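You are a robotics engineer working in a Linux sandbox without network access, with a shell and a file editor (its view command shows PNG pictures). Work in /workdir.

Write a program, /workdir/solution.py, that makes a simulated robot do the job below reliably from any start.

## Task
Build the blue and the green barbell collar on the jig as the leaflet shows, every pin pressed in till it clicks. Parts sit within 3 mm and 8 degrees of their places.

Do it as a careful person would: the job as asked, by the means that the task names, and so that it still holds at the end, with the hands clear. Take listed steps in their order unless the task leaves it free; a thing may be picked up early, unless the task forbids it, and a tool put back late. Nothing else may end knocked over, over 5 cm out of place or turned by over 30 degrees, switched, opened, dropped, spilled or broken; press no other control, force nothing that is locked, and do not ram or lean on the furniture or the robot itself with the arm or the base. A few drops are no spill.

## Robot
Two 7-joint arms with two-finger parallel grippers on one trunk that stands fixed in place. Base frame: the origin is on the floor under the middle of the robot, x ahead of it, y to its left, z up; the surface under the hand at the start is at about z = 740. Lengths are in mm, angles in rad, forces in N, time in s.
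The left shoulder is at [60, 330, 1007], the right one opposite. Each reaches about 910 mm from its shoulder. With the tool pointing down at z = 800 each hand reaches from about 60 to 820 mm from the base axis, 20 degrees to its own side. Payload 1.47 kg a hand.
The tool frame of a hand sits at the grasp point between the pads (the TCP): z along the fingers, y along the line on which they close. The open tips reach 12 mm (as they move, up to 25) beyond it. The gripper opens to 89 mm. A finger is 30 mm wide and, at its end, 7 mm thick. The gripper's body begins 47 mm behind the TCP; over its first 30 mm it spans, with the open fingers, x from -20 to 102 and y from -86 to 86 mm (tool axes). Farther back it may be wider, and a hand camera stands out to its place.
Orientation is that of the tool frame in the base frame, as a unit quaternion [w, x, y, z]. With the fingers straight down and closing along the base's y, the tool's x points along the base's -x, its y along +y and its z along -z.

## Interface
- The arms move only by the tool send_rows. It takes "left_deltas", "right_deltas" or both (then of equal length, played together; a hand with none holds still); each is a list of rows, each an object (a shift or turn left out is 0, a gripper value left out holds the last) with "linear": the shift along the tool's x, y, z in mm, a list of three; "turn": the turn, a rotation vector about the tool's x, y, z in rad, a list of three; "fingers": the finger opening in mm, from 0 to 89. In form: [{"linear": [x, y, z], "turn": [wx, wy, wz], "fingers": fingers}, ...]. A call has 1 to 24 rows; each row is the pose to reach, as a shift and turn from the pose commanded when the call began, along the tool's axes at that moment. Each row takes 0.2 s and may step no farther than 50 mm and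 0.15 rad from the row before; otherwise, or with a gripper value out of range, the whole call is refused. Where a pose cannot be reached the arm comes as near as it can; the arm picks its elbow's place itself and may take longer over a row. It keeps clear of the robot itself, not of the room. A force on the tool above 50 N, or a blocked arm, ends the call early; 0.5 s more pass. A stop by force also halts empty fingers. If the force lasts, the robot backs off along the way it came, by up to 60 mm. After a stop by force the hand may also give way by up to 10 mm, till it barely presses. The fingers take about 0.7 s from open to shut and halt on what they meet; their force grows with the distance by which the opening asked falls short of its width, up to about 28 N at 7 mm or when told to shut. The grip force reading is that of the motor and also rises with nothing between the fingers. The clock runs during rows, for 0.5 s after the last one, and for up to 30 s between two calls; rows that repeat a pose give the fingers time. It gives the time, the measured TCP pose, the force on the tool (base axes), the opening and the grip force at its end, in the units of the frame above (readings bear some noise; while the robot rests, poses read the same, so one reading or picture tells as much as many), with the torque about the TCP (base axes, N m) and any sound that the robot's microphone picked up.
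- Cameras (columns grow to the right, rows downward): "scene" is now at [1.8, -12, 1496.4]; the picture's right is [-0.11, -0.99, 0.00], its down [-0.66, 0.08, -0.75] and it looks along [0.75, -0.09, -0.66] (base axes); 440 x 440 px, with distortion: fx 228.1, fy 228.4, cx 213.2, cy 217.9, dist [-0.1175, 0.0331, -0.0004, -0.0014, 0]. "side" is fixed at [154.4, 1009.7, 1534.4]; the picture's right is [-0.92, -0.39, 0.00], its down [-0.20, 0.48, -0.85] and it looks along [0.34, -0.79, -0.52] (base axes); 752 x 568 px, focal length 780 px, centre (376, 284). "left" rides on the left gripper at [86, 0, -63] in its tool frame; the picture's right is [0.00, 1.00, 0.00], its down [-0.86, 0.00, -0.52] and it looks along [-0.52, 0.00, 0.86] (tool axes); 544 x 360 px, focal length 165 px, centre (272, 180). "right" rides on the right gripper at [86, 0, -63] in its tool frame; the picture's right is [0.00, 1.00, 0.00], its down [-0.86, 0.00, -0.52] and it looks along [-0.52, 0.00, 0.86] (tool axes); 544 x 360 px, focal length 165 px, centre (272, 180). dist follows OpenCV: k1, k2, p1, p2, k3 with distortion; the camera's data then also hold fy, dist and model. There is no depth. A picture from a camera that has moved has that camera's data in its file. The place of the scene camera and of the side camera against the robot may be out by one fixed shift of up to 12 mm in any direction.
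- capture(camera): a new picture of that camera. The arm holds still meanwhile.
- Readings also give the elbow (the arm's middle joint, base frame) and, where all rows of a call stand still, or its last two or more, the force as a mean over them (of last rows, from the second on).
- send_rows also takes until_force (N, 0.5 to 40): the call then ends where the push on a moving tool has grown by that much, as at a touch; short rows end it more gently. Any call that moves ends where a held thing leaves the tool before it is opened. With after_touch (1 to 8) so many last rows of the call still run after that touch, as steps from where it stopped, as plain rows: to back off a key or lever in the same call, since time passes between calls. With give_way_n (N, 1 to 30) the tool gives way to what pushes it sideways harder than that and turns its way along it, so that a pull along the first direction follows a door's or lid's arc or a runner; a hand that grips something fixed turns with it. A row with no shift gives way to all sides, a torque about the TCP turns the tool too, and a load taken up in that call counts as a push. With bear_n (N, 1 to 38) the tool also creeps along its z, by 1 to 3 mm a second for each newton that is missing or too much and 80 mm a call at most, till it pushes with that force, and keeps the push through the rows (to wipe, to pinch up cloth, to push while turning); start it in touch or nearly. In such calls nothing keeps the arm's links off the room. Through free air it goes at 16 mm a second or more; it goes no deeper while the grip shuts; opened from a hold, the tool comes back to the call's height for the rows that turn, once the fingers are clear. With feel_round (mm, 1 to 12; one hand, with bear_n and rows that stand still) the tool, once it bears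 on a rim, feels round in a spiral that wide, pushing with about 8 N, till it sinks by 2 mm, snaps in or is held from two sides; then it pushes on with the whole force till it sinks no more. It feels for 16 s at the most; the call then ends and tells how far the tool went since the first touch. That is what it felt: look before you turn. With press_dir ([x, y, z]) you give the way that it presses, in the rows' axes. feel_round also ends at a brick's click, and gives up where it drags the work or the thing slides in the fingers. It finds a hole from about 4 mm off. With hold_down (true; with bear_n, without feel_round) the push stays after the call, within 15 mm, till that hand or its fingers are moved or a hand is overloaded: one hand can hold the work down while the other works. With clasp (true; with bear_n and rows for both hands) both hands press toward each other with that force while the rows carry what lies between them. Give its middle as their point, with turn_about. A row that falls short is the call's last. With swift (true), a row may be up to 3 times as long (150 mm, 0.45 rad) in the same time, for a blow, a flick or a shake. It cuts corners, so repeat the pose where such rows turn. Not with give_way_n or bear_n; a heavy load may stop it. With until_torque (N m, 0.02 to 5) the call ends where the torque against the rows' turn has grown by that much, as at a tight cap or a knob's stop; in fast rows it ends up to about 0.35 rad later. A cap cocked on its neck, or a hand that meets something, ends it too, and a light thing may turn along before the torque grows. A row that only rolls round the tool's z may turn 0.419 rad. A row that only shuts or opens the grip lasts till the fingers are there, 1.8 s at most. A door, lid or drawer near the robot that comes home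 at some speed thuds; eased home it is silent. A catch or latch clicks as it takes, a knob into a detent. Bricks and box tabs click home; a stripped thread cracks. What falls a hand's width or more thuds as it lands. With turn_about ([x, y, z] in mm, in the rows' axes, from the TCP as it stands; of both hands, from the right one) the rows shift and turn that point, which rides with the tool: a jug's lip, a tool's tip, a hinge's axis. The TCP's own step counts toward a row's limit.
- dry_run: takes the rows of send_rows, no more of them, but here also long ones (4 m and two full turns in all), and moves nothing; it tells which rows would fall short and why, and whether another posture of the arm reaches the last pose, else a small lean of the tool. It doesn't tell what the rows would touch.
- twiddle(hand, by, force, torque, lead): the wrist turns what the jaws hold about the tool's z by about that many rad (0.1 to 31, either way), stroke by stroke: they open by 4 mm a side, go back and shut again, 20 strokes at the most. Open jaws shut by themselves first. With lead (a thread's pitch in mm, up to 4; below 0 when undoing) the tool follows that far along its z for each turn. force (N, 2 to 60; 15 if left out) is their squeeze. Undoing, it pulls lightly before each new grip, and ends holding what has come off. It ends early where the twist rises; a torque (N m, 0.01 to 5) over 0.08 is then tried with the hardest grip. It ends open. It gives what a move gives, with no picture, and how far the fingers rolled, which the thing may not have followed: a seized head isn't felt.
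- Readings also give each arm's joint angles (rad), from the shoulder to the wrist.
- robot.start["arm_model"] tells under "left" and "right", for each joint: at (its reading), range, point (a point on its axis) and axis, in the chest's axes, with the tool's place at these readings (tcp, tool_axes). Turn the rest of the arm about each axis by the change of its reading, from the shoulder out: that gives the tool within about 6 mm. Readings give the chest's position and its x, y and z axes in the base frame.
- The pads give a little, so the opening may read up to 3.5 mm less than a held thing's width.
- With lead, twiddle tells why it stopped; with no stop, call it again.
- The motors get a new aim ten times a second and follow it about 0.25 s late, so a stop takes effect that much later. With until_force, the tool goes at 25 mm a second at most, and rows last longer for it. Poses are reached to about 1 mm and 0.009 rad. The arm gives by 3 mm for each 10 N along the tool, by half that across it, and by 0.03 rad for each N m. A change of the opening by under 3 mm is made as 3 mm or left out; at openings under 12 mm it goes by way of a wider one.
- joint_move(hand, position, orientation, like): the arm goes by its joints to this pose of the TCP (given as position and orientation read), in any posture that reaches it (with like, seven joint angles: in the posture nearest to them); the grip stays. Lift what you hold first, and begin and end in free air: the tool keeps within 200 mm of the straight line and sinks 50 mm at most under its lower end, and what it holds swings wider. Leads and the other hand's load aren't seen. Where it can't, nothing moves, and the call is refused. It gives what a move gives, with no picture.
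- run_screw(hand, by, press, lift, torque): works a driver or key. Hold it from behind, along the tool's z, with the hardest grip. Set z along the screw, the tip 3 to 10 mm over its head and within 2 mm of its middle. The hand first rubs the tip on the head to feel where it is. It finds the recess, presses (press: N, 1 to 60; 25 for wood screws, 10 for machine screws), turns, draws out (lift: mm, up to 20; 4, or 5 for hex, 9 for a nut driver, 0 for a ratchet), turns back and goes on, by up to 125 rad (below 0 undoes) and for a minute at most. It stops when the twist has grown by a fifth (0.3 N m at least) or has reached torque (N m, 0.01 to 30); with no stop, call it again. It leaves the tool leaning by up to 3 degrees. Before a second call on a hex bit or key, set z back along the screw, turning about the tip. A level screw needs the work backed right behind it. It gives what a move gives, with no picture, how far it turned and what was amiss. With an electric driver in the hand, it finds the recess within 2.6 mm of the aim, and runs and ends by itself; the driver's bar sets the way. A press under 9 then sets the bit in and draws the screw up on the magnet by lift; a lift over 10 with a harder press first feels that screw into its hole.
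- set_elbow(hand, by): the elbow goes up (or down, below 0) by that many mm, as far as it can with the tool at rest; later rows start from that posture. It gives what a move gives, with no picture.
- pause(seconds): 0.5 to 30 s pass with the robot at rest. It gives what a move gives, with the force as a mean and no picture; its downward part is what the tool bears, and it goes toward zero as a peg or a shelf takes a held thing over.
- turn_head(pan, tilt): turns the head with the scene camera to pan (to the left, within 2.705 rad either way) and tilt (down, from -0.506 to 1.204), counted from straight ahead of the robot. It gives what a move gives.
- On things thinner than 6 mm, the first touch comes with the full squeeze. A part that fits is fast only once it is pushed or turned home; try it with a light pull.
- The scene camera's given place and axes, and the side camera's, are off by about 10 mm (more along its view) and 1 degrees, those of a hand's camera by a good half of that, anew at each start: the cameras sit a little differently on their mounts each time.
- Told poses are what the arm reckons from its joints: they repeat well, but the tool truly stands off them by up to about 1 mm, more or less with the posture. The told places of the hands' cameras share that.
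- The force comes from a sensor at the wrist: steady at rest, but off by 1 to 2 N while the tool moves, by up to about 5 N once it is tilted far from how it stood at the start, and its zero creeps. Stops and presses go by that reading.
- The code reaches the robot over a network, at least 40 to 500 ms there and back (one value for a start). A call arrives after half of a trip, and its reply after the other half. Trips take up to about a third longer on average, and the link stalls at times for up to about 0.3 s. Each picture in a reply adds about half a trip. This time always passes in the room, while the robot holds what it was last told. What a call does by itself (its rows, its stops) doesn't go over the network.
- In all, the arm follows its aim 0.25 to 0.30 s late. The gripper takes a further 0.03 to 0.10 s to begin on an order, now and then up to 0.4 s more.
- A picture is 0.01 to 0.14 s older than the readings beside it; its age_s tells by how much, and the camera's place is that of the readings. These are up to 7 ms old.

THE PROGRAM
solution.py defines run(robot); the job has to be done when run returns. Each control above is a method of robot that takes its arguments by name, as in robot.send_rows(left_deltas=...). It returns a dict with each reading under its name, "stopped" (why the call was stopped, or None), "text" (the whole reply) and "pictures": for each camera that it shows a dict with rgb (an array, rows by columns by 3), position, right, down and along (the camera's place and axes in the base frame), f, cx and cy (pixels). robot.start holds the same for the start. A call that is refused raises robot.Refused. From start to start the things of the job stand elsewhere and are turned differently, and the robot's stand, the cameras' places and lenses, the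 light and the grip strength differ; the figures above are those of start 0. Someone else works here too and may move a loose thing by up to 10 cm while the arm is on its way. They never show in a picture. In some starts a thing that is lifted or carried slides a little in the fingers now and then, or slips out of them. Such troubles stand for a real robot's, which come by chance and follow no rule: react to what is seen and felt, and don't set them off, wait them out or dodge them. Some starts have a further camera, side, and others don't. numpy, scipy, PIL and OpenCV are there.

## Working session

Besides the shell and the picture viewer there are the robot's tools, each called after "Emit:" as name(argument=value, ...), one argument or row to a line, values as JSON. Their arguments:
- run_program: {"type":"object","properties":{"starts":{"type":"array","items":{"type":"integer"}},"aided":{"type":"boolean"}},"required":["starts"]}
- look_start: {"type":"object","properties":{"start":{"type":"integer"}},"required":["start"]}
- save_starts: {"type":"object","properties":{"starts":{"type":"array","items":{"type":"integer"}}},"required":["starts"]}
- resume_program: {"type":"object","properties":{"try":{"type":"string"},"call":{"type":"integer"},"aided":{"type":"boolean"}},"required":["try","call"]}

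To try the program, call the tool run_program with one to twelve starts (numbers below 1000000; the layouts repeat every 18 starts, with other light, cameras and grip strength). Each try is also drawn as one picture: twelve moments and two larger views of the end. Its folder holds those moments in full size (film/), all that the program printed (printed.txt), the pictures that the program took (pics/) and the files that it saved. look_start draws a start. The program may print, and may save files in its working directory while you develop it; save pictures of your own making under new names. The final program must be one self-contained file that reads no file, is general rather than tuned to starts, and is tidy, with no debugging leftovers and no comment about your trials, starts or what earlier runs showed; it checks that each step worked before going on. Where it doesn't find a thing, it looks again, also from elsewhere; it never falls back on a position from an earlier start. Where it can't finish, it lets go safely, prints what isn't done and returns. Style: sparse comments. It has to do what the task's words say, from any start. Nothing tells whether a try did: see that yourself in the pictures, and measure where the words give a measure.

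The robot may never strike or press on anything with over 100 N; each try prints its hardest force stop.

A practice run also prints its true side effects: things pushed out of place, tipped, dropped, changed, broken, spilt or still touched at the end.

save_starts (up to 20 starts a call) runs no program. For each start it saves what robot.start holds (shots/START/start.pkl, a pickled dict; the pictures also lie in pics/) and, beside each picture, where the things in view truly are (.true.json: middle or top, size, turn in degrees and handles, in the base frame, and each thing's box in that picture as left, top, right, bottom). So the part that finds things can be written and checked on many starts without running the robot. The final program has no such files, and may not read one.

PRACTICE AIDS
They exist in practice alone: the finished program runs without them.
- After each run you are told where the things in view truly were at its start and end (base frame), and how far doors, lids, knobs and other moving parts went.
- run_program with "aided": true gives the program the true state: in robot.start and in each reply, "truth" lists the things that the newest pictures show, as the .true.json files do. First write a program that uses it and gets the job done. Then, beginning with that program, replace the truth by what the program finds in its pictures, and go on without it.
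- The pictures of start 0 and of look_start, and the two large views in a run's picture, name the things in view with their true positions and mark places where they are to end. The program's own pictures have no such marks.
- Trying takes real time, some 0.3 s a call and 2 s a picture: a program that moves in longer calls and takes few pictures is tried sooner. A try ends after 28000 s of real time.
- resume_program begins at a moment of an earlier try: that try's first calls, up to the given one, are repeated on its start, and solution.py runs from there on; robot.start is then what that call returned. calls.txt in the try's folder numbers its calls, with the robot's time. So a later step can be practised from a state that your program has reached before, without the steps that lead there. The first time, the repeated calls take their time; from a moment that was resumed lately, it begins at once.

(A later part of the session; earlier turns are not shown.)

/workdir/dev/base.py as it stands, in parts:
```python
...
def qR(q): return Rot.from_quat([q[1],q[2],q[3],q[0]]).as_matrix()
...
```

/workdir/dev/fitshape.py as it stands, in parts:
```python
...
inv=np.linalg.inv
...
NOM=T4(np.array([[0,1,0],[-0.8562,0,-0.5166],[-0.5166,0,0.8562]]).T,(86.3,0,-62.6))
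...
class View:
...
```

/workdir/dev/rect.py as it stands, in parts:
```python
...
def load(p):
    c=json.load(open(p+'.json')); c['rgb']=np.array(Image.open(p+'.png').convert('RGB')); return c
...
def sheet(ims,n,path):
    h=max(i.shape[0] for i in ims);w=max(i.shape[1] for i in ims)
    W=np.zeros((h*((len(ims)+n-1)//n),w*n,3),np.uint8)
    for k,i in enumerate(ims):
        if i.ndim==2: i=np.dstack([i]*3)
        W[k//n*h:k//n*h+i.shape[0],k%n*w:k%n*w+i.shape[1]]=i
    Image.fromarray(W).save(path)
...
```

View /workdir/start0/pics/000_side.png

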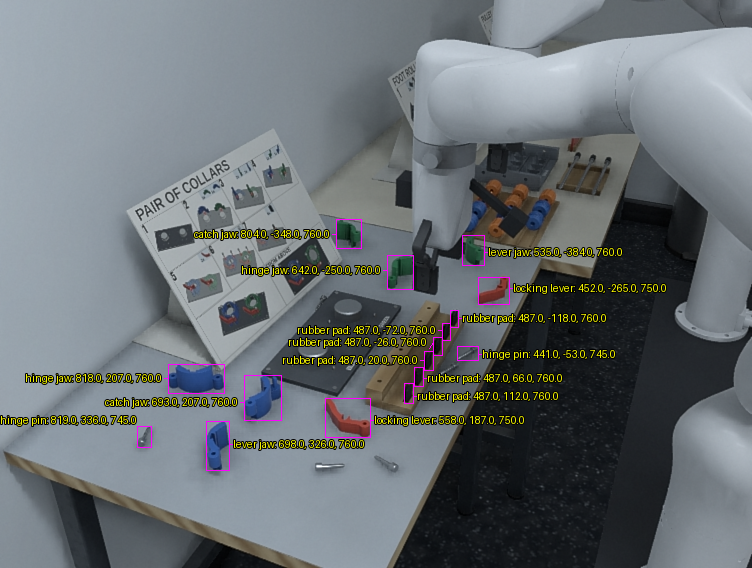

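View /workdir/start0/pics/000_right.png

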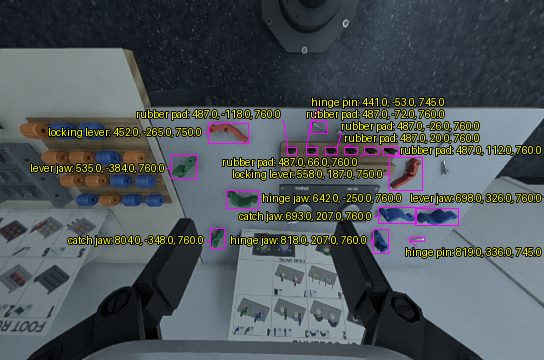

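```bash
cd /workdir; ls shots/0 shots/0/pics runs/004_start0 runs/004_start0/pics runs/005_start0/pics; cat shots/0/pics/*right.true.json | head -150; cat dev/e3.py; cat dev/e2.py
```

```text
runs/004_start0:
calls.txt
film
film.png
pics
printed.txt
shots.pkl
solution.py

runs/004_start0/pics:
000_left.json
000_left.png
000_right.json
000_right.png
000_scene.json
000_scene.png
000_side.json
000_side.png
003_right.json
003_right.png
006_right.json
006_right.png
009_right.json
009_right.png
012_right.json
012_right.png
014_right.json
014_right.png
016_right.json
016_right.png
018_right.json
018_right.png
020_right.json
020_right.png
023_right.json
023_right.png
025_right.json
025_right.png
027_right.json
027_right.png
031_right.json
031_right.png
037_left.json
037_left.png
041_left.json
041_left.png
045_left.json
045_left.png
047_left.json
047_left.png
049_left.json
049_left.png
052_left.json
052_left.png
054_left.json
054_left.png
056_left.json
056_left.png
059_left.json
059_left.png
061_left.json
061_left.png
063_left.json
063_left.png
066_left.json
066_left.png
068_left.json
068_left.png
070_left.json
070_left.png
072_left.json
072_left.png
075_left.json
075_left.png
077_left.json
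077_left.png
079_left.json
079_left.png
082_left.json
082_left.png
084_left.json
084_left.png
087_left.json
087_left.png
089_left.json
089_left.png
091_left.json
091_left.png
093_left.json
093_left.png
096_left.json
096_left.png
098_left.json
098_left.png
101_left.json
101_left.png
103_left.json
103_left.png
105_left.json
105_left.png
107_left.json
107_left.png

runs/005_start0/pics:
000_left.json
000_left.png
000_right.json
000_right.png
000_scene.json
000_scene.png
000_side.json
000_side.png
027_right.json
027_right.png
032_right.json
032_right.png
036_right.json
036_right.png
041_right.json
041_right.png
046_right.json
046_right.png
051_right.json
051_right.png
055_right.json
055_right.png
063_right.json
063_right.png
065_right.json
065_right.png
067_right.json
067_right.png
069_right.json
069_right.png
072_right.json
072_right.png
074_right.json
074_right.png
076_right.json
076_right.png
078_right.json
078_right.png
081_right.json
081_right.png
083_right.json
083_right.png
085_right.json
085_right.png
087_right.json
087_right.png
091_right.json
091_right.png
093_right.json
093_right.png
096_right.json
096_right.png
098_right.json
098_right.png
100_right.json
100_right.png
103_right.json
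103_right.png
105_right.json
105_right.png
107_right.json
107_right.png
109_right.json
109_right.png
112_right.json
112_right.png

shots/0:
pics
start.pkl

shots/0/pics:
000_left.json
000_left.png
000_left.true.json
000_right.json
000_right.png
000_right.true.json
000_scene.json
000_scene.png
000_scene.true.json
000_side.json
000_side.png
000_side.true.json
{"time_s": 0.0, "things": [{"name": "hinge jaw", "centre": [818.0, 207.0, 760.0], "size": [89.0, 26.0, 40.0], "yaw": 21.0, "tilt": 0, "foot_top_z": [740.0, 780.0], "box": [373, 229, 388, 253]}, {"name": "catch jaw", "centre": [693.0, 207.0, 760.0], "size": [42.0, 84.0, 40.0], "yaw": -18.0, "tilt": 0, "foot_top_z": [740.0, 780.0], "box": [378, 207, 416, 223]}, {"name": "lever jaw", "centre": [698.0, 326.0, 760.0], "size": [42.0, 84.0, 40.0], "yaw": 49.0, "tilt": 0, "foot_top_z": [740.0, 780.0], "box": [415, 208, 458, 225]}, {"name": "locking lever", "centre": [558.0, 187.0, 750.0], "size": [86.0, 42.0, 20.0], "yaw": -180.0, "tilt": 0, "foot_top_z": [740.0, 760.0], "box": [389, 157, 422, 190]}, {"name": "rubber pad", "centre": [487.0, 112.0, 760.0], "size": [8.0, 20.0, 40.0], "yaw": 0.0, "tilt": 0, "foot_top_z": [740.0, 780.0], "box": [383, 147, 398, 155]}, {"name": "rubber pad", "centre": [487.0, 66.0, 760.0], "size": [8.0, 20.0, 40.0], "yaw": 0.0, "tilt": 0, "foot_top_z": [740.0, 780.0], "box": [364, 147, 378, 154]}, {"name": "rubber pad", "centre": [487.0, 20.0, 760.0], "size": [8.0, 20.0, 40.0], "yaw": 0.0, "tilt": 0, "foot_top_z": [740.0, 780.0], "box": [344, 147, 357, 154]}, {"name": "hinge jaw", "centre": [642.0, -250.0, 760.0], "size": [89.0, 26.0, 40.0], "yaw": -105.0, "tilt": 0, "foot_top_z": [740.0, 780.0], "box": [226, 190, 258, 208]}, {"name": "catch jaw", "centre": [804.0, -348.0, 760.0], "size": [42.0, 84.0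, 40.0], "yaw": 36.0, "tilt": 0, "foot_top_z": [740.0, 780.0], "box": [210, 228, 224, 248]}, {"name": "lever jaw", "centre": [535.0, -384.0, 760.0], "size": [42.0, 84.0, 40.0], "yaw": 61.0, "tilt": 0, "foot_top_z": [740.0, 780.0], "box": [171, 155, 197, 178]}, {"name": "locking lever", "centre": [452.0, -265.0, 750.0], "size": [86.0, 42.0, 20.0], "yaw": -88.0, "tilt": 0, "foot_top_z": [740.0, 760.0], "box": [208, 123, 248, 143]}, {"name": "rubber pad", "centre": [487.0, -26.0, 760.0], "size": [8.0, 20.0, 40.0], "yaw": 0.0, "tilt": 0, "foot_top_z": [740.0, 780.0], "box": [325, 147, 337, 154]}, {"name": "rubber pad", "centre": [487.0, -72.0, 760.0], "size": [8.0, 20.0, 40.0], "yaw": 0.0, "tilt": 0, "foot_top_z": [740.0, 780.0], "box": [306, 147, 317, 154]}, {"name": "rubber pad", "centre": [487.0, -118.0, 760.0], "size": [8.0, 20.0, 40.0], "yaw": 0.0, "tilt": 0, "foot_top_z": [740.0, 780.0], "box": [287, 147, 296, 154]}, {"name": "hinge pin", "centre": [819.0, 336.0, 745.0], "size": [12.0, 12.0, 42.0], "yaw": -69.0, "tilt": 84, "foot_top_z": [737.0, 753.0], "box": [409, 237, 424, 241]}, {"name": "hinge pin", "centre": [441.0, -53.0, 745.0], "size": [12.0, 12.0, 42.0], "yaw": 131.0, "tilt": 84, "foot_top_z": [735.0, 754.0], "box": [311, 121, 327, 133]}]}def run(robot):
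    b=Bot(robot); h='right'
    b.go('left',[430,400,1000],DOWN,say=1)
    b.go(h,[500,-170,900],DOWN,say=1)
    for i in range(3): b.go(h,say=1)
    for d in ([0.3,0,0],[0.3,0,0],[0.3,0,0],[0,0.5,0],[0,0.5,0],[0,-1,0],[0,0,1],[0,0,-2],[5,0,0],[-5,0,0],[0,30,0],[0,-30,0],[0,30,0],[0,-30,0]):
        b.go(h,b.cmd[h][0]+d,say=1)
    b.go(h,hold=5,say=1)
    b.go(h,[560,-200,830],DOWN,say=1)
    for f in (89,70,50,30,20,12,0):
        b.go(h,[560,-200,775],f=f,hold=3,say=1)
        b.cap(h,f'fing{f}')
        b.go(h,[560,-200,745],until_force=3,step=3,say=1)
        if f in (89,0): print(b.last['text'])
        b.go(h,hold=2,say=1)
    b.go(h,[560,-200,775],f=89,hold=3,say=1)
    b.go(h,[560,-200,850],say=1)
    c=(642,-250)
    for yaw in (0,-1.57,-3.14):
        Rr=Rz(yaw)@DOWN
        for off in ((-20,0),(-80,0),(-30,60),(-30,-60)):
            cam=np.array([c[0],c[1],865])+Rz(yaw)@np.array([off[0],off[1],0])
            t=cam-Rr@CAM
            b.go(h,t,Rr,say=1); b.cap(h,f'hinge_{yaw}_{off}')
    b.go(h,[560,-200,900],Rz(-1.57)@DOWN,say=1)
    for yaw,cam,tilt in ((-1.57,(620,0,880),0),(-1.57,(520,0,880),0),(-3.14,(680,-70,880),0),(-3.14,(580,-70,880),0),(-1.57,(600,-100,880),0),(-0.7,(560,0,880),0),(0,(560,-70,900),0),(0,(500,-70,880),.4),(0,(580,20,880),.4),(0,(580,-70,920),-.4)):
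        Rr=Rz(yaw)@Ry(-tilt)@DOWN
        b.go(h,np.array(cam)-Rr@CAM,Rr,say=1); b.cap(h,f'cal')
    b.go(h,[450,-300,950],DOWN,say=1)
    print(robot.dry_run(right_deltas=[{'linear':[-200,0,0]},{'linear':[-400,0,100]}]))
    b.save()
CAM=np.array([86,0,-63.])
def run(robot):
    b=Bot(robot)
    b.go('left',[430,400,1000],DOWN)
    R=Ry(-np.radians(58))@DOWN
    for y in (-100,-170):
        b.go('right',[838+0.07*(y+130),y,892],R); b.cap('right',f'leaf{y}')
    b.go('right',[650,-100,950],DOWN)
    for y in (-70,70):
        for x,yy in ((675,y),(625,y),(640,y-40)):
            b.go('right',np.array([x,yy,865])-DOWN@CAM if x<660 else np.array([x,yy,875])-DOWN@CAM,DOWN); b.cap('right',f'jig{x}_{yy}')
    for y in (60,0,-60):
        b.go('right',np.array([490,y,865])-DOWN@CAM,DOWN); b.cap('right',f'rack{y}')
    b.go('right',np.array([441,-53,835])-Rz(-1.57)@DOWN@CAM+[0,0,60],Rz(-1.57)@DOWN)
    b.go('right',np.array([425,-53,825])-Rz(-1.57)@DOWN@CAM,Rz(-1.57)@DOWN); b.cap('right','pin')
    b.go('right',[425,-140,900]); 
    b.go('right',[400,-400,1000],DOWN)
    for y in (110,40):
        b.go('left',[700,y,950],R)
        b.go('left',[838+0.07*(y+130),y,892],R); b.cap('left',f'leaf{y}')
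    b.go('left',[650,200,950],DOWN)
    for name,c in (('catch',(693,207)),('lever',(698,326)),('lock',(558,187))):
        for yaw in (0,1.57):
          Rr=Rz(yaw)@DOWN
          for off in ((0,0),(-70,0),(40,0),(-20,60),(-20,-60)):
            cam=np.array([c[0],c[1],865])+Rz(yaw)@np.array([off[0],off[1],0])
            t=cam-Rr@CAM
            if t[0]>760 and t[1]<250: continue
            b.go('left',t,Rr); b.cap('left',f'{name}_{yaw}_{off}')
    b.go('left',[500,300,1000],DOWN)
    b.save()
```

```bash
cd /workdir/dev; cat > /tmp/a.py <<'E'
import sys; sys.path.insert(0,'/workdir/dev')
from rect import *
ims=[np.array(Image.open(f'/workdir/runs/004_start0/pics/{n}.png').convert('RGB')) for n in ('003_right','012_right','020_right','031_right','049_left','091_left')]
sheet([cv2.resize(i,None,fx=1.5,fy=1.5,interpolation=cv2.INTER_CUBIC) for i in ims],2,'/workdir/v/a.png')
ims=[np.array(Image.open(f'/workdir/shots/{n}/pics/000_{h}.png').convert('RGB')) for n in (1,2,3,4,5,6) for h in ('left','right')]
sheet(ims,3,'/workdir/v/b.png')
E
python /tmp/a.py
```

```text
(no output)
```

View /workdir/v/a.png

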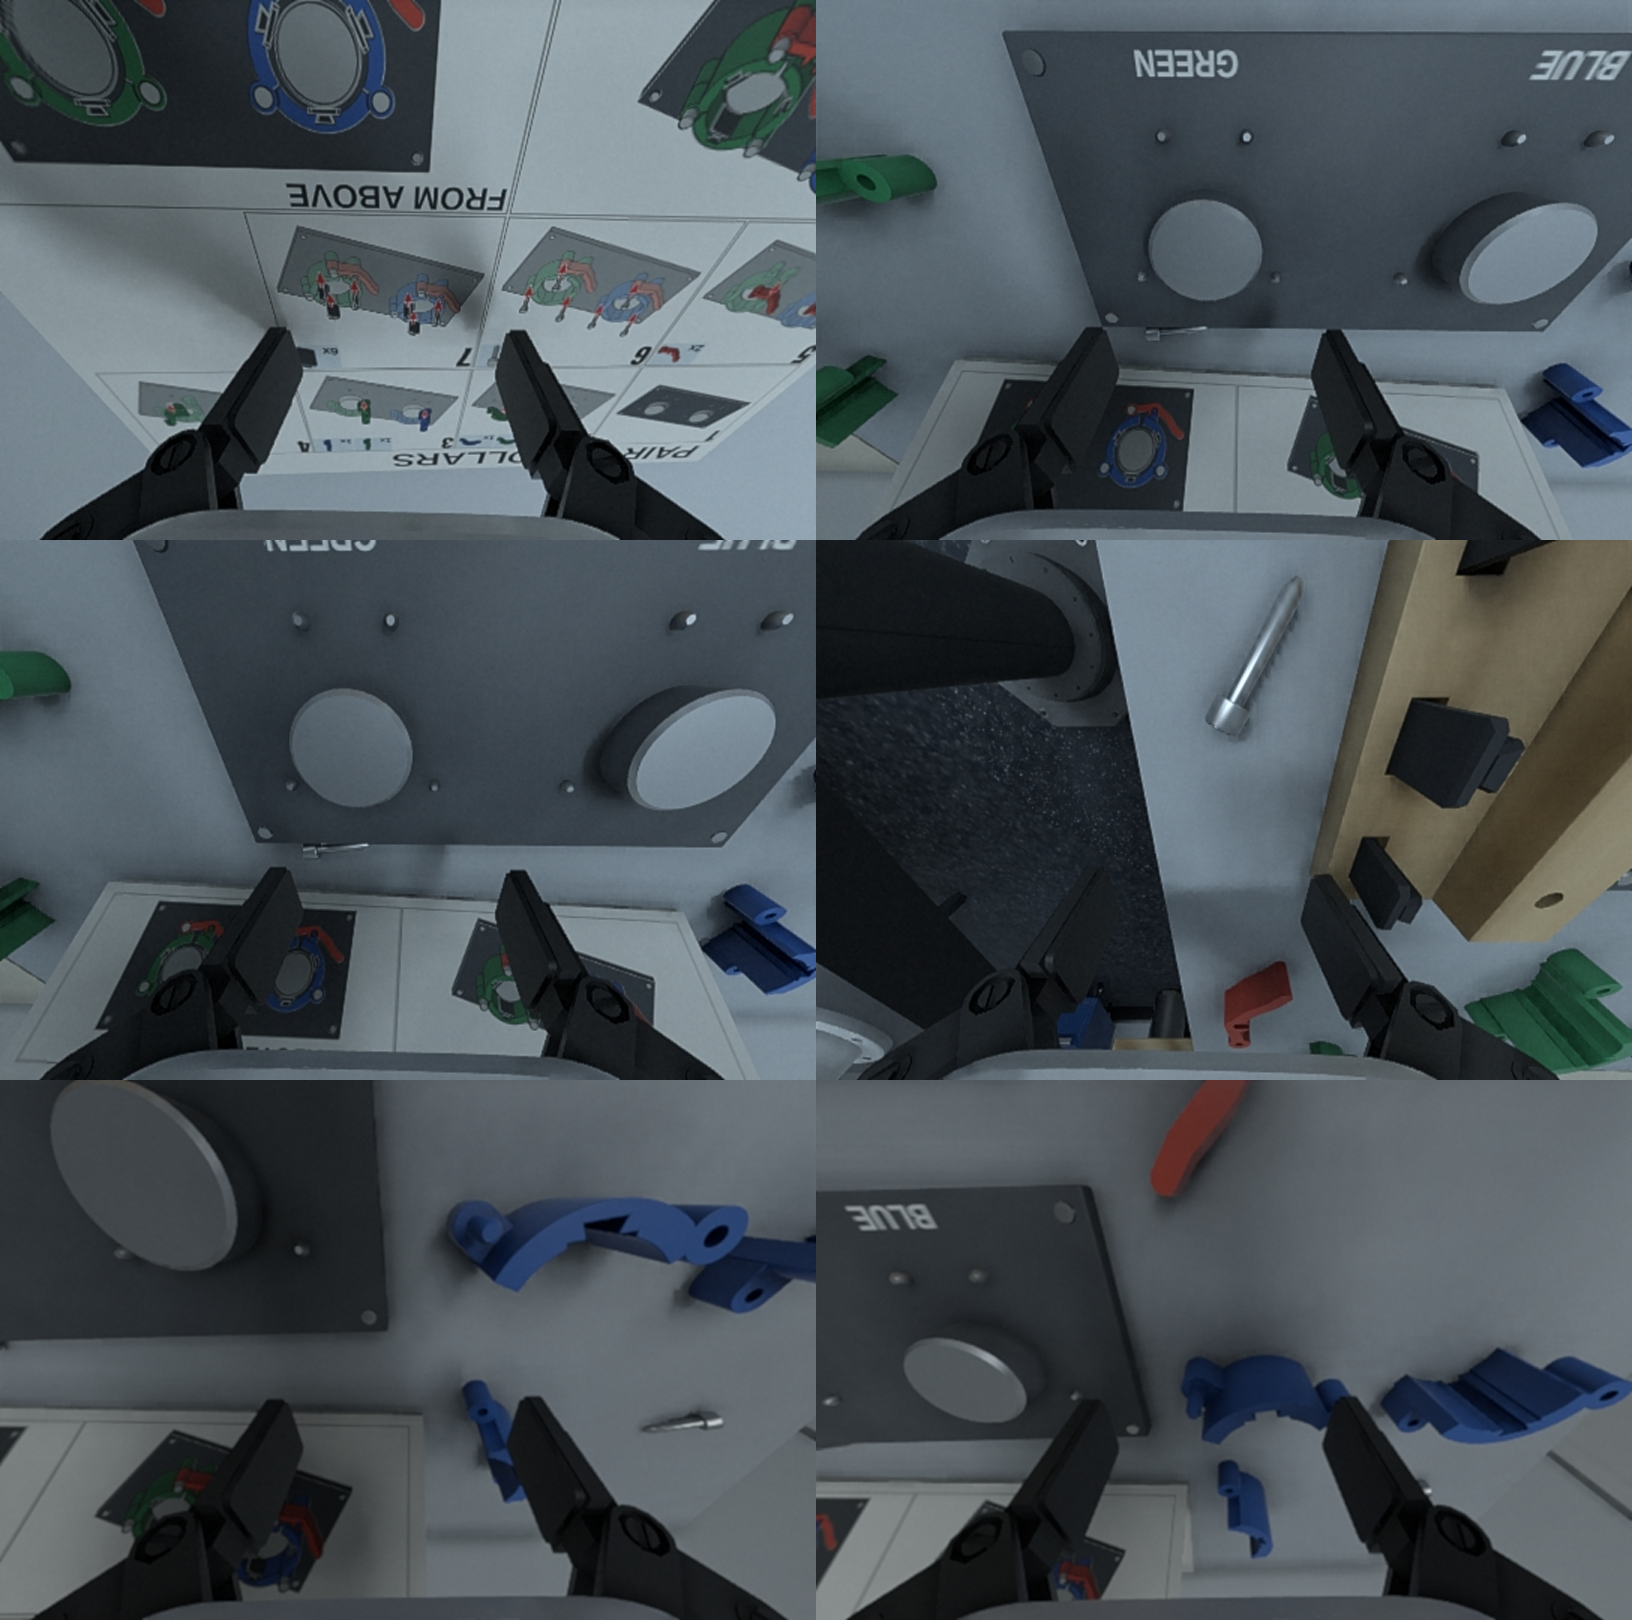

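View /workdir/v/b.png

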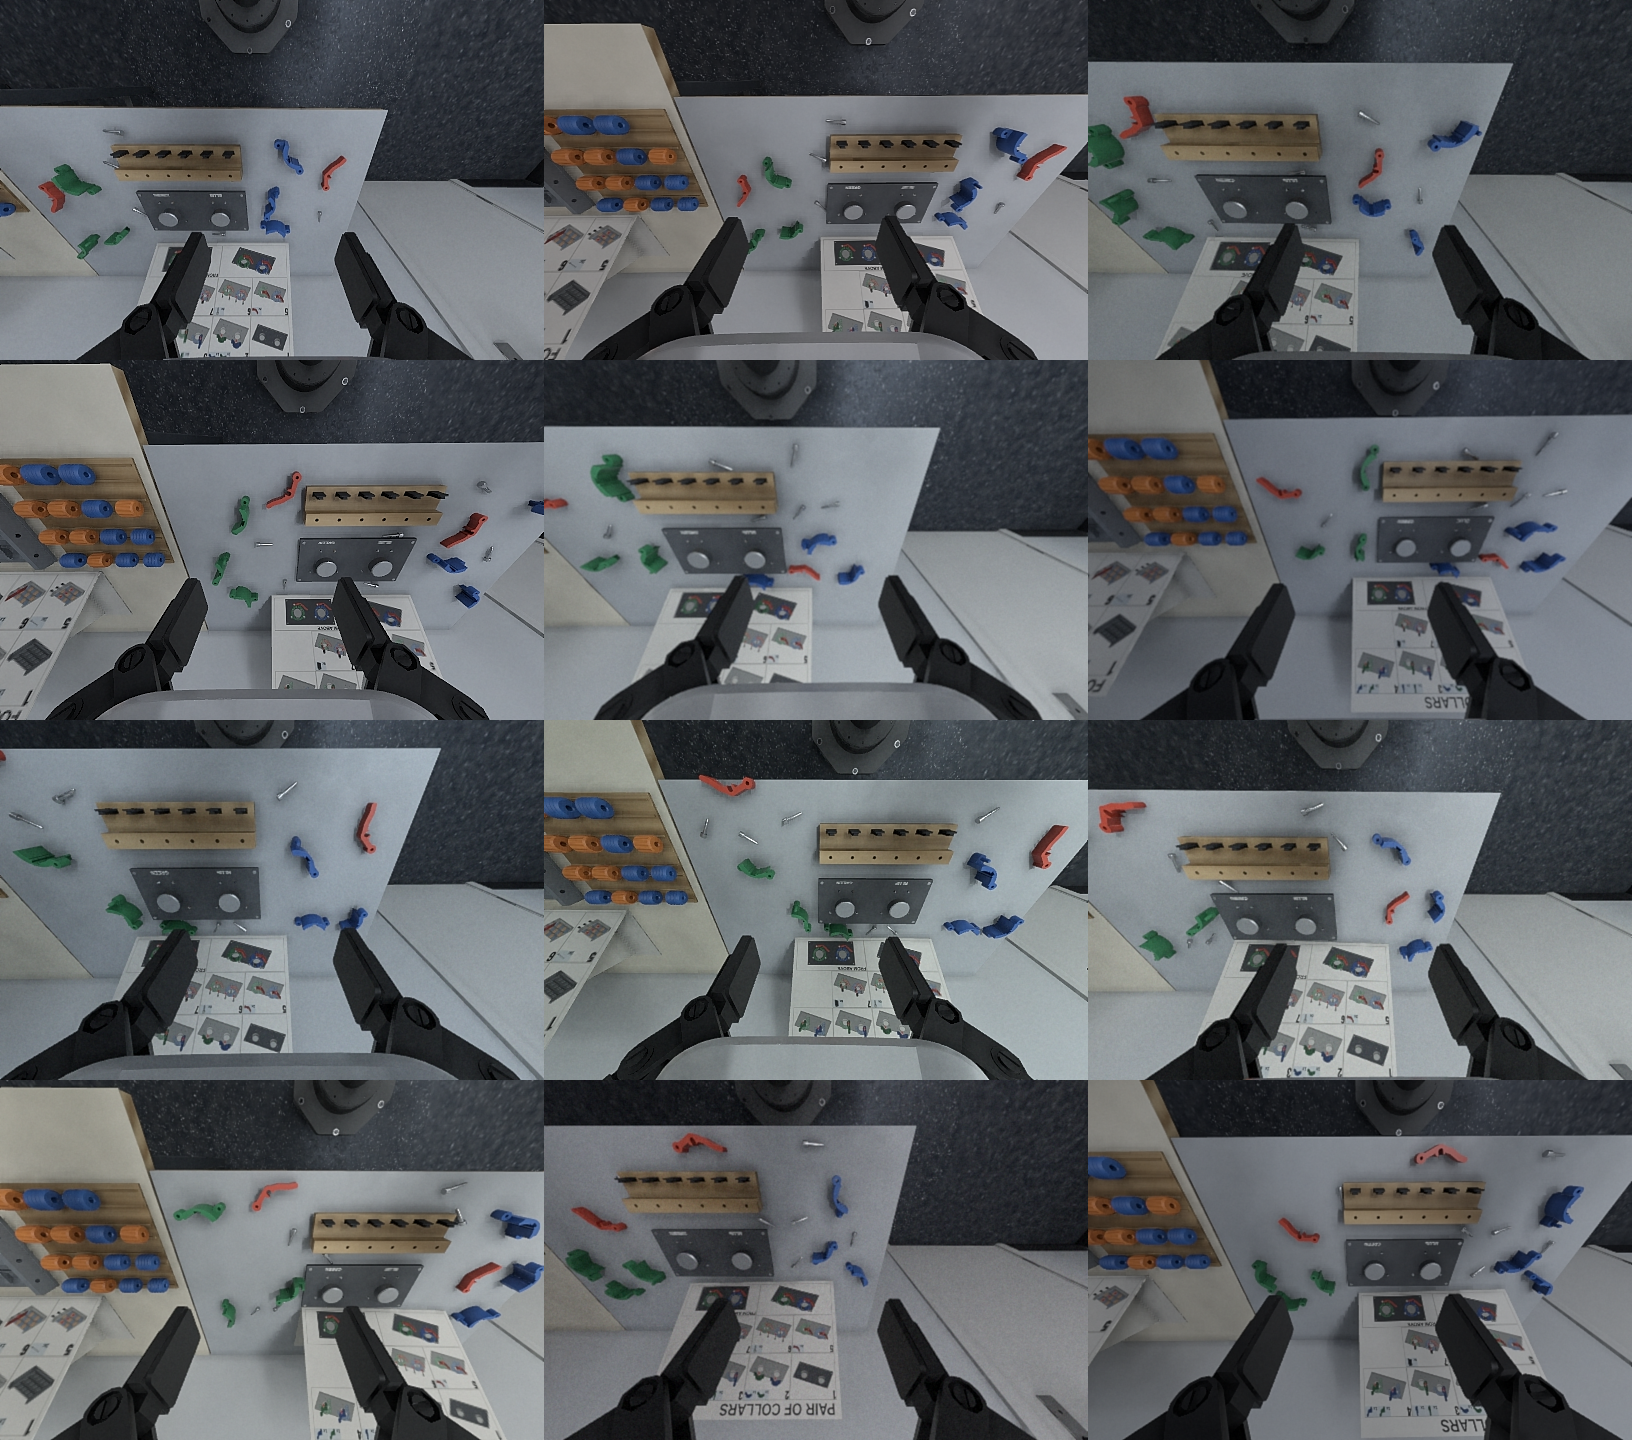

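```bash
cd /workdir; head -48 runs/005_start0/printed.txt | cut -c1-190; tail -3 runs/005_start0/printed.txt | cut -c1-900; cat > /tmp/a.py <<'E'
import sys; sys.path.insert(0,'/workdir/dev')
from fitshape import *
np.set_printoptions(suppress=True,linewidth=200)
s=pickle.load(open('/workdir/shots/0/start.pkl','rb'))
print([k for k in s])
for h in ('left','right'):
    m=s['arm_model'][h]; print(h,[ (j['at'],j['range']) for j in m['joints']] if 'joints' in m else m)
S=pickle.load(open('/workdir/runs/005_start0/shots.pkl','rb'))
for t,h,r in S[::2]:
    v=View(h,r); T=v.told@inv(NOM); R=qR(r[h+'_orientation'])
    print(t[:12],np.round(T[:3,3]-r[h+'_position'],2),np.round(Rot.from_matrix(T[:3,:3]@R.T).as_rotvec()*1000,1),np.round(r[h+'_joint angles'],2))
E
python /tmp/a.py
```

```text
left cmd [ 430.  400. 1000.] err [ 1.1 -0.2 -0.4] [-2.  2. -4.] F [0.0, 0.3, 0.3] gap 88.9 0.0 1.8
right cmd [ 500. -170.  900.] err [-0.7 -0.3  0.6] [0. 2. 0.] F [0.0, 0.3, 0.0] gap 88.9 0.1 3.6
right cmd [ 500. -170.  900.] err [-0.6 -0.6  0.6] [0. 0. 0.] F [0.0, 0.0, 0.0] gap 88.9 0.1 4.4
right cmd [ 500. -170.  900.] err [-0.4 -0.7 -0.3] [-0.  0. -2.] F [-0.1, 0.1, 0.0] gap 88.9 0.2 5.2
right cmd [ 500. -170.  900.] err [-0.4 -0.6 -0.2] [0. 0. 0.] F [0.1, 0.0, -0.2] gap 88.9 0.0 6.1
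right cmd [ 500.3 -170.   900. ] err [-0.6 -0.6 -0.2] [0. 0. 0.] F [0.0, 0.1, 0.0] gap 88.9 0.0 6.9
right cmd [ 500.6 -170.   900. ] err [-1.  -0.6 -0.2] [0. 0. 0.] F [-0.1, 0.1, 0.0] gap 88.9 0.1 7.7
right cmd [ 500.9 -170.   900. ] err [-0.2 -0.8 -0.3] [0. 0. 0.] F [0.0, -0.1, -0.1] gap 88.9 0.1 8.5
right cmd [ 500.9 -169.5  900. ] err [-0.  -0.4 -0.2] [-0.  0. -2.] F [0.2, 0.0, -0.1] gap 88.9 0.1 9.3
right cmd [ 500.9 -169.   900. ] err [-0.1 -0.9 -0.2] [0. 0. 0.] F [0.0, 0.1, 0.1] gap 88.9 0.1 10.2
right cmd [ 500.9 -170.   900. ] err [-0.1  0.2 -0.2] [0. 0. 0.] F [0.0, 0.1, -0.2] gap 88.9 0.1 11.0
right cmd [ 500.9 -170.   901. ] err [-0.2 -1.  -0.3] [0. 0. 0.] F [-0.1, 0.1, -0.1] gap 88.9 0.1 11.8
right cmd [ 500.9 -170.   899. ] err [-0.4 -0.8  0.5] [-0.  0. -2.] F [0.0, 0.0, -0.1] gap 88.9 0.3 12.7
right cmd [ 505.9 -170.   899. ] err [-0.6 -0.5 -0.7] [-0.  0. -2.] F [-0.1, 0.2, -0.1] gap 88.9 0.1 13.5
right cmd [ 500.9 -170.   899. ] err [-0.8 -0.7 -0.5] [-0.  0. -2.] F [0.1, 0.1, 0.0] gap 88.9 0.1 14.3
right cmd [ 500.9 -140.   899. ] err [-0.1 -0.8 -0.1] [-2.  0. -4.] F [0.4, -0.1, 0.3] gap 88.9 0.1 15.1
right cmd [ 500.9 -170.   899. ] err [-1.2 -0.3 -0.4] [2. 0. 2.] F [-0.1, 0.3, -0.2] gap 88.9 0.1 16.0
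right cmd [ 500.9 -140.   899. ] err [-0.5 -0.8  0.3] [-2.  0. -2.] F [0.3, -0.1, -0.1] gap 88.9 0.0 16.8
right cmd [ 500.9 -170.   899. ] err [-1.  -0.2  0.1] [0. 0. 0.] F [0.1, -0.1, -0.1] gap 88.9 0.0 17.8
right cmd [ 500.9 -170.   899. ] err [-0.7 -0.3  0. ] [0. 0. 0.] F [0.0, -0.1, -0.3] gap 88.9 0.2 19.6
right cmd [ 560. -200.  830.] err [-0.3 -0.7 -0.7] [-2.  2. -2.] F [0.1, -0.2, -0.3] gap 88.9 0.0 21.0
right cmd [ 560. -200.  775.] err [-0.6 -0.1  0.2] [0. 0. 0.] F [-0.1, 0.0, -0.3] gap 88.9 0.0 22.6
right cmd [ 560. -200.  745.] err [-0.5 -1.3  7.3] [-0.  0. -2.] F [0.1, 0.0, -0.1] gap 88.9 0.1 25.2
STOP stopped in row 9 (right hand): the force on the tool changed by as much as was asked; the commanded pose now lies on the row's line, as far along as the tool got
clock: 25.2
left_position: [431.0, 400.0, 999.7]
left_orientation: [-0.001, 0.001, 1.0, 0.0]
left_force: [-0.1, -0.3, 0.1]
left_wrist_torque: [0.05, -0.03, 0.0]
left_finger_gap: 88.9
left_grip_force: 0.1
left_joint angles: [0.637, -0.45, -0.707, 2.269, -0.304, 1.241, -3.061]
left_elbow: [6.9, 411.8, 1288.1]
right_position: [559.5, -201.3, 752.3]
right_orientation: [0.0, 0.001, 1.0, 0.0]
right_force: [0.1, 0.0, -0.1]
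right_wrist_torque: [-0.01, 0.01, 0.0]
right_finger_gap: 88.9
right_grip_force: 0.1
right_joint angles: [0.485, 0.506, -0.236, 2.054, 0.201, 0.6, -3.028]
right_elbow: [231.1, -254.1, 1238.0]
right joints allow a turn about the tool's z of: [6.283, -0.873]
chest position: [0.1, 0.1, 1007.0]
chest axes: [[1.0, 0.0, 0.0], [0.0, 1.0, 0.0], [0.0, 0.0, 1.0]]
head pan, tilt: [-0.115, 0.723]
stopped in row 9 (right hand): the force on the tool changed by as much as was asked; the commanded pose now lies on the row's line, as far along as the tool got
right cmd [ 559.5 -201.3  752.3] err [-0.2  0.4  0. ] [0. 0. 2.] F [0.0, -0.1, 0.2] gap 88.9 0.5 26.4
right cmd [ 560. -200.  775.] err [ 0.4  1.1 -0.1] [0. 2. 2.] F [0.0, -0.1, -0.1] gap 69.8 0.0 27.9
right cmd [634.7 -70.  828.5] err [-1.7 -2.5 -0.1] [ 1. -6. -4.] F [0.2, 0.3, -0.2] gap 88.9 0.1 101.0
right cmd [ 450. -300.  950.] err [ 0.3 -0.1  0. ] [ 0. -2.  2.] F [0.1, 0.0, -0.2] gap 88.9 0.1 104.6
{'stopped': None, 'text': 'right hand would fall short: row 2 (row 2: the arm is stretched; short by 90.0 mm and 0.0 rad; no clear posture reaches the last pose from here; it does with the tool turned by [0.0, -0.524, 0.0] rad about the base axes)', 'right hand would fall short': 'row 2 (row 2: the arm is stretched; short by 90.0 mm and 0.0 rad; no clear posture reaches the last pose from here; it does with the tool turned by [0.0, -0.524, 0.0] rad about the base axes)', 'pictures': {}}
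['stopped', 'text', 'clock', 'left_position', 'left_orientation', 'left_force', 'left_wrist_torque', 'left_finger_gap', 'left_grip_force', 'left_joint angles', 'left_elbow', 'right_position', 'right_orientation', 'right_force', 'right_wrist_torque', 'right_finger_gap', 'right_grip_force', 'right_joint angles', 'right_elbow', 'chest position', 'chest axes', 'head pan, tilt', 'pictures', 'arm_model']
left {'at': [0.6833, -0.26861, -0.24382, 2.10033, -0.07156, 1.30394, -2.66721], 'range': [[-3.05433, 3.05433], [-2.02458, 2.05949], [-3.05433, 3.05433], [-0.05236, 3.15905], [-3.05433, 3.05433], [-1.65806, 3.10669], [-3.05433, 3.05433]], 'point': [[60.0, 330.0, 0.0], [60.0, 330.0, 0.0], [-0.3, 379.1, 282.5], [45.8, 357.9, 296.0], [361.5, 205.0, 279.9], [361.5, 205.0, 279.9], [429.5, 171.3, 182.8]], 'axis': [[0.0, 0.0, -1.0], [0.6313, 0.7755, 0.0], [0.2058, -0.1675, -0.9642], [0.4322, 0.8995, -0.064], [-0.8617, 0.4329, 0.2648], [0.4501, 0.893, 0.0048], [-0.0012, -0.0048, 1.0]], 'slides': [False, False, False, False, False, False, False], 'tcp': [429.7, 172.0, 33.0], 'tool_axes': [[-1.0, -0.0076, -0.0012], [-0.0076, 1.0, 0.0048], [0.0012, 0.0048, -1.0]]}
right {'at': [1.48213, -0.40911, -0.8683, 1.98287, -0.31224, 1.4378, -2.44154], 'range': [[-3.05433, 3.05433], [-2.02458, 2.05949], [-3.05433, 3.05433], [-0.05236, 3.15905], [-3.05433, 3.05433], [-1.65806, 3.10669], [-3.05433, 3.05433]], 'point': [[60.0, -330.0, 0.0], [60.0, -330.0, 0.0], [49.7, -446.1, 268.8], [92.3, -418.7, 282.3], [375.0, -212.1, 310.2], [375.0, -212.1, 310.2], [433.2, -163.2, 213.3]], 'axis': [[0.0, 0.0, 1.0], [-0.9961, 0.0886, 0.0], [-0.0353, -0.3963, 0.9175], [-0.5816, 0.7547, 0.3036], [0.7588, 0.6378, -0.132], [-0.6436, 0.7654, -0.001], [0.0011, -0.0004, -1.0]], 'slides': [False, False, False, False, False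, False, False], 'tcp': [433.4, -163.3, 63.5], 'tool_axes': [[-1.0, 0.0009, -0.0011], [0.0009, 1.0, -0.0004], [0.0011, -0.0004, -1.0]]}
fing89 [ 0.03  0.57 -0.76] [ 1.4 -0.4 -1.4] [ 0.59  0.47 -0.34  2.05  0.25  0.66 -3.06]
fing50 [ 0.45  0.86 -0.71] [ 0.9  0.4 -1.1] [ 0.38  0.44 -0.12  2.05  0.09  0.65 -2.95]
fing20 [ 0.27  1.05 -0.48] [1.1 0.1 0.7] [ 0.36  0.45 -0.11  2.05  0.08  0.65 -2.94]
fing0 [ 0.27  1.07 -0.48] [ 1.1  0.1 -1.2] [ 0.35  0.45 -0.1   2.05  0.07  0.65 -2.94]
hinge_0_(-80 [ 0.27  0.54 -0.2 ] [ 1.3  0.9 -0.5] [ 0.12  0.6   0.01  1.69 -0.01  0.84 -3.  ]
hinge_0_(-30 [ 0.36  1.24 -0.65] [1.4 0.6 0.3] [-0.04  0.76  0.1   1.44 -0.09  0.96 -3.06]
hinge_-1.57_ [ 0.43  1.56 -0.79] [1.  1.5 1. ] [ 0.28  0.59 -0.18  1.73  0.13  0.83 -1.53]
hinge_-1.57_ [-0.31  0.33 -0.48] [ 0.7  2.3 -0.1] [ 0.21  0.41 -0.18  2.03  0.11  0.71 -1.6 ]
hinge_-3.14_ [-0.06  0.66 -0.55] [ 1.   1.4 -1.3] [ 0.51  0.62 -0.43  1.74  0.33  0.85 -0.08]
hinge_-3.14_ [-0.39  2.02 -0.35] [1.6 2.3 1.3] [ 0.63  0.5  -0.41  1.92  0.27  0.77  0.07]
cal [-0.19  0.35 -0.47] [0.9 1.6 0.8] [ 0.62  0.37 -0.14  2.02  0.08  0.76 -1.14]
cal [-0.19  0.92 -0.51] [ 1.   3.9 -0.9] [ 0.98  0.36 -0.46  2.08  0.23  0.74  0.37]
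cal [ 0.27  0.64 -0.61] [ 0.2  0.9 -0.1] [ 0.48  0.7  -0.03  1.49  0.02  0.96 -2.  ]
cal [ 0.07  0.28 -0.73] [ 0.4  0.5 -0.4] [ 0.51  0.38 -0.04  2.01 -0.4   0.42 -2.33]
cal [ 0.33  0.89 -0.65] [ 1.6 -0.2 -0.4] [ 0.3   1.27  0.29  0.43 -0.12  1.82 -2.7 ]
```

```bash
mkdir -p /workdir/src && cd /workdir/src && cat > a_geo.py <<'E'
"""Builds the blue and the green barbell collar on the jig, in the leaflet's order.

Lengths are in mm, angles in rad unless called degrees, poses are 4 x 4 matrices in the base frame.
"""
import itertools

import cv2
import numpy as np
from scipy.spatial import ConvexHull
from scipy.spatial.transform import Rotation

X, Y, Z = np.eye(3)
inv, norm, rad = np.linalg.inv, np.linalg.norm, np.radians


class Setback(Exception):
    """A step did not work out."""


# ---------------------------------------------------------------- poses

def frame(axes, place):
    pose = np.eye(4)
    pose[:3, :3], pose[:3, 3] = axes, place
    return pose


def shift(place):
    return frame(np.eye(3), place)


def turn(vector):
    return frame(cv2.Rodrigues(np.array(vector, float))[0], 0)


def flat(x, y, z, yaw):
    return shift((x, y, z)) @ turn(yaw * Z)


def about(point, motion):
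    """Shifts by motion[:3] and turns by motion[3:] about the point."""
    return shift(point + motion[:3]) @ turn(motion[3:]) @ shift(-point)


def turn_of(pose):
    return Rotation.from_matrix(pose[:3, :3]).as_rotvec()


def moved(pose, points):
    return points @ pose[:3, :3].T + pose[:3, 3]


def unit(vectors):
    return vectors / (norm(vectors, axis=-1, keepdims=True) + 1e-9)


def wrap(angle):
    return (angle + np.pi) % (2 * np.pi) - np.pi


def swing(start, end):
    """The least turn that takes one direction to another."""
    axis = np.cross(start, end)
    if norm(axis) < 1e-6:
        axis = 1e-9 * X
    return axis / norm(axis) * np.arctan2(norm(axis), start @ end)


def lattice(*spans):
    return np.stack(np.meshgrid(*spans, indexing='ij'), -1).reshape(-1, len(spans)).astype(float)


def round_kernel(radius):
    return cv2.getStructuringElement(cv2.MORPH_ELLIPSE, (2 * radius + 1, 2 * radius + 1))


DOWN = turn(np.pi * Y)
E
cat > b_shapes.py <<'E'


# ---------------------------------------------------------------- shapes

def polar(radius, degrees):
    return radius * np.stack([np.cos(rad(degrees)), np.sin(rad(degrees))], -1)


def bearing(vector):
    return np.degrees(np.arctan2(vector[1], vector[0]))


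def arc(centre, radius, start, end, count):
    return centre + polar(radius, np.linspace(start, end, count))


def disc(centre, radius):
    return arc(centre, radius, 0, 360, 49 if radius > 15 else 25)[:-1]


def box(x0, x1, y0, y1):
    return np.array([(x0, y0), (x1, y0), (x1, y1), (x0, y1)], float)


def spun(outline, degrees):
    return np.array(outline, float) @ turn(rad(degrees) * Z)[:2, :2].T


def capsule(start, end, radius):
    way = bearing(np.subtract(end, start))
    return np.vstack([arc(end, radius, way - 90, way + 90, 9), arc(start, radius, way + 90, way + 270, 9)])


def prism(outline, low, high, top=None):
    """The lower and the upper rim of an upright prism or frustum, anticlockwise."""
    way = 1 if cv2.contourArea(np.float32(outline), True) > 0 else -1
    return tuple(np.c_[rim[::way], np.full(len(rim), z)]
                 for rim, z in ((outline, low), (outline if top is None else top, high)))


class Solid:
    """A shape made of prisms, with marks (outlines of holes) on their upper faces."""
    CELL = 0.3

    def __init__(self, prisms, marks=(), step=1.5, grain=1.2):
        corners = np.vstack([rim for rims in prisms for rim in rims])
        self.low, self.high = corners.min(0), corners.max(0)
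        self.levels = np.unique(corners[:, 2])
        width, depth = ((self.high - self.low)[:2] / self.CELL).astype(int) + 5
        self.slabs = np.zeros((len(self.levels) + 1, depth, width), np.uint8)
        for rims in prisms:
            slim = min(rims, key=lambda rim: np.ptp(rim[:, 0]))
            outline = np.int32(np.round(((slim - self.low)[:, :2] / self.CELL + 2) * 16))
            for k in np.nonzero((self.levels > rims[0][0, 2]) & (self.levels <= rims[1][0, 2]))[0]:
                cv2.fillPoly(self.slabs[k], [outline], 1, shift=4)
        cells = lattice(*[np.linspace(a + .1, b - .1, int((b - a) / grain) + 2) for a, b in zip(self.low, self.high)])
        cells = cells[self.holds(cells)]
        buried = np.all([self.holds(cells + way * grain) for way in (X, Y, Z, -X, -Y, -Z)], 0)
        self.middle, self.skin = cells.mean(0), cells[~buried]
        self.radius = norm(corners - self.middle, axis=1).max()
        self.hull = corners[ConvexHull(corners).vertices]
        edges = [edge for rims in prisms for edge in self.prism_edges(*rims, step)]
        for outline, z in marks:
            points, runs, _ = self.along_rim(prism(outline, z, z)[0], step)
            edges.append((points, runs, 0 * runs + Z, 0 * runs + Z, np.ones(len(runs), bool)))
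        self.points, self.runs, self.face_a, self.face_b, self.sharp = map(np.concatenate, zip(*edges))

    def holds(self, points):
        cell = np.rint((points[..., :2] - self.low[:2]) / self.CELL + 2).astype(int)
        return self.slabs[np.searchsorted(self.levels, points[..., 2]), cell[..., 1].clip(0, self.slabs.shape[1] - 1),
                          cell[..., 0].clip(0, self.slabs.shape[2] - 1)] > 0

    @staticmethod
    def along_rim(rim, step):
        sides = np.roll(rim, -1, 0) - rim
        ends = np.r_[0, np.cumsum(norm(sides, axis=1))]
        count = max(12, int(ends[-1] / step))
        way = (np.arange(count) + .5) / count * ends[-1]
        side = np.searchsorted(ends, way) - 1
        runs = unit(sides[side])
        return rim[side] + runs * (way - ends[side])[:, None], runs, side

    def prism_edges(self, low, top, step):
        """Points on the exposed convex edges, each with its direction, its two faces' normals and its sharpness."""
        sides = unit(np.roll(low, -1, 0) - low)
        faces = unit(np.cross(sides, top - low))
        for rim, up in ((low, -Z), (top, Z)):
            points, runs, side = self.along_rim(rim, step)
            aside = .7 * (np.cross(runs, Z) - up)
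            free = ~self.holds(points + aside) & ~self.holds(points - aside)
            yield points[free], runs[free], faces[side][free], 0 * runs[free] + up, free[free]
        count = int((top - low)[0, 2] / step)
        corner = np.repeat(np.nonzero(np.cross(np.roll(sides, 1, 0), sides)[:, 2] > 0)[0], count)
        share = (np.arange(len(corner)) % max(count, 1) + .5) / max(count, 1)
        runs, before, after = (top - low)[corner], faces[corner - 1], faces[corner]
        points = low[corner] + runs * share[:, None]
        free = ~self.holds(points + .7 * before) & ~self.holds(points + .7 * after)
        yield points[free], unit(runs[free]), before[free], after[free], np.sum(before * after, 1)[free] < .6

    def edges_from(self, eye):
        """Creases and outlines that face the eye, and points just clear of them."""
        front_a, front_b = (np.sum(face * (eye - self.points), 1) > 0 for face in (self.face_a, self.face_b))
        keep = (front_a != front_b) | (self.sharp & front_a)
        points = self.points[keep]
        return points, self.runs[keep], points + .7 * unit(self.face_a[keep] + self.face_b[keep])


# Collar parts share one frame: its origin is the foot of the jig's boss, x points right and y away.
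BORE, RIM, HALF, TOP = 29.05, 38.86, 19.5, 39.5
KNUCKLES = polar(41.93, np.array([150, 30]))
POST, EYE = np.array([-16.75, -46]), np.array([16.75, -46])
HANDLE = np.array([(-25.5, -45.0), (-35.8, -37.4), (-47.25, -23.35), (-56.5, -16.25)])
SLOTS = {'hinge jaw': 90, 'catch jaw': 206.8, 'lever jaw': 333.2}
BOSS_TOP, PLATE, PITCH = 20.7, 8.2, 46
PIN_LENGTH, HEAD, PAD_HEIGHT = 42, 9, 40


def jaw_wall(start, end, slot, cuts=()):
    """Outline of a jaw's wall between two bearings, cut back around the given knuckles."""
    outer = []
    for point in arc(0, RIM, start, end, 60):
        for knuckle in cuts:
            if norm(point - knuckle) < 9.3:
                point = knuckle + 9.3 * unit(point - unit(knuckle) * 6 - knuckle) * 1
        outer.append(point)
    groove = [(10.56, 27.06), (10.56, 29.07), (4.82, 29.07), (6.62, 33.98)]
    groove = spun([(-x, y) for x, y in groove] + groove[::-1], slot - 90)
    return np.vstack([outer, arc(0, BORE, end, slot + 21.3, 14)[:-1], groove, arc(0, BORE, slot - 21.3, start, 14)[1:]])


def hinge_jaw():
    walls = [prism(jaw_wall(31.2, 148.8, 90), 0, HALF), prism(jaw_wall(31.2, 148.8, 90, KNUCKLES), HALF, TOP)]
    return Solid(walls + [prism(disc(k, 8.4), 0, HALF) for k in KNUCKLES], [(disc(k, 3.1), HALF) for k in KNUCKLES])


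def side_jaw(with_post):
    mirror = np.array([1 if with_post else -1, 1])
    lug = np.vstack([arc(POST, 8.4, 160.3, 340.3, 13), POST + spun([(-14, 8.9), (-14, -8.9)], 250.3)])
    span = (151.2, 264.8, SLOTS['catch jaw'])
    prisms = [prism(jaw_wall(*span, KNUCKLES[:1]) * mirror, 0, 20.4), prism(jaw_wall(*span) * mirror, 20.4, TOP),
              prism(disc(KNUCKLES[0] * mirror, 8.4), 20.4, TOP), prism(lug * mirror, 0, 19.3)]
    marks = [(disc(KNUCKLES[0] * mirror, 3.1), TOP)]
    if with_post:
        prisms += [prism(disc(POST, 4.05), 19.3, 35.9), prism(disc(POST, 4.05), 35.9, 37.7, disc(POST, 2.6))]
    else:
        marks.append((disc(EYE, 3.1), 19.3))
    return Solid(prisms, marks)


def locking_lever():
    notch = np.vstack([arc(POST, 9.5, 118, 422, 30), arc(POST, 4.45, 0, -180, 12)])
    bars = [capsule(EYE, (-9, -49.9), 4.57)] + [capsule(a, b, 4.56) for a, b in zip(HANDLE, HANDLE[1:])]
    return Solid([prism(outline, 0, HALF) for outline in [disc(EYE, 8.5), notch] + bars], [(disc(EYE, 3.05), HALF)])


def hinge_pin():
    """The origin lies under the head."""
    tip = HEAD - PIN_LENGTH
    return Solid([prism(disc(0, 6), 0, HEAD), prism(disc(0, 2.75), tip + 5, 0),
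                  prism(disc(0, 1.25), tip, tip + 5, disc(0, 2.75))], step=1.0, grain=0.8)


def rubber_pad():
    """The origin lies at the foot of the plate's back, y points to the dovetail."""
    prisms = []
    for full, slim in ((box(-10, 10, -3, 0), box(-7.8, 7.8, -3, 0)),
                       (np.array([(-4.3, 0), (4.3, 0), (6, 5), (-6, 5)]),
                        np.array([(-2.6, 0), (2.6, 0), (4, 4.5), (-4, 4.5)]))):
        prisms += [prism(slim, 0, 2.2, full), prism(full, 2.2, 37.8), prism(full, 37.8, PAD_HEIGHT, slim)]
    return Solid(prisms, step=1.2, grain=0.9)


def jig_plate():
    prisms = [prism(box(-140, 140, -78, 62), -PLATE, 0)]
    for boss in ((-70, 0), (70, 0)):
        prisms += [prism(disc(boss, 25.05), 0, 18.5), prism(disc(boss, 25.05), 18.5, BOSS_TOP, disc(boss, 23.1))]
    return Solid(prisms, [(disc(screw, 3.55), 1.7) for screw in lattice((-131, 131), (-69, 53))], 3, 2)


def pad_rack():
    holes = [(disc(((k - 2.5) * PITCH, 48.2), 3.6), 34.3) for k in range(6)]
    return Solid([prism(box(-138, 138, -13.7, 34.3), 0, 15.3), prism(box(-138, 138, 34.3, 62.1), 0, 34.3)], holes, 3, 2)


SOLIDS = {'jig': jig_plate(), 'rack': pad_rack(), 'hinge jaw': hinge_jaw(), 'catch jaw': side_jaw(True),
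          'lever jaw': side_jaw(False), 'lever': locking_lever(), 'pin': hinge_pin(), 'pad': rubber_pad()}


class Thing:
    def __init__(self, kind, colour, pose):
        self.kind, self.colour, self.pose = kind, colour, pose
        self.solid = SOLIDS[kind]

    @property
    def middle(self):
        return moved(self.pose, self.solid.middle)
E
cd /workdir; python - <<'E'
import pickle
p=pickle.load(open('dev/par4.pkl','rb')); print({k:round(float(v),2) for k,v in p.items() if k in 'cut ga gb kR kr la ll lr lr2 e0 a0x a0y c0x c0y c1x c1y c2x c2y c3x c3y nx nr uw uy na lx ly'.split()})
E
```

```text
{'kR': 41.93, 'cut': 9.28, 'ga': 1.21, 'gb': 5.21, 'kr': 8.41, 'lx': 16.71, 'ly': -45.98, 'lr': 8.38, 'lr2': 8.89, 'la': 250.35, 'll': 14.0, 'nx': -16.9, 'nr': 9.54, 'uw': 4.44, 'uy': 0.0, 'na': -1.16, 'e0': 0.04, 'a0x': -12.0, 'a0y': -50.24, 'c0x': -21.0, 'c0y': -48.29, 'c1x': -35.78, 'c1y': -37.39, 'c2x': -47.25, 'c2y': -23.35, 'c3x': -56.49, 'c3y': -16.25}
```

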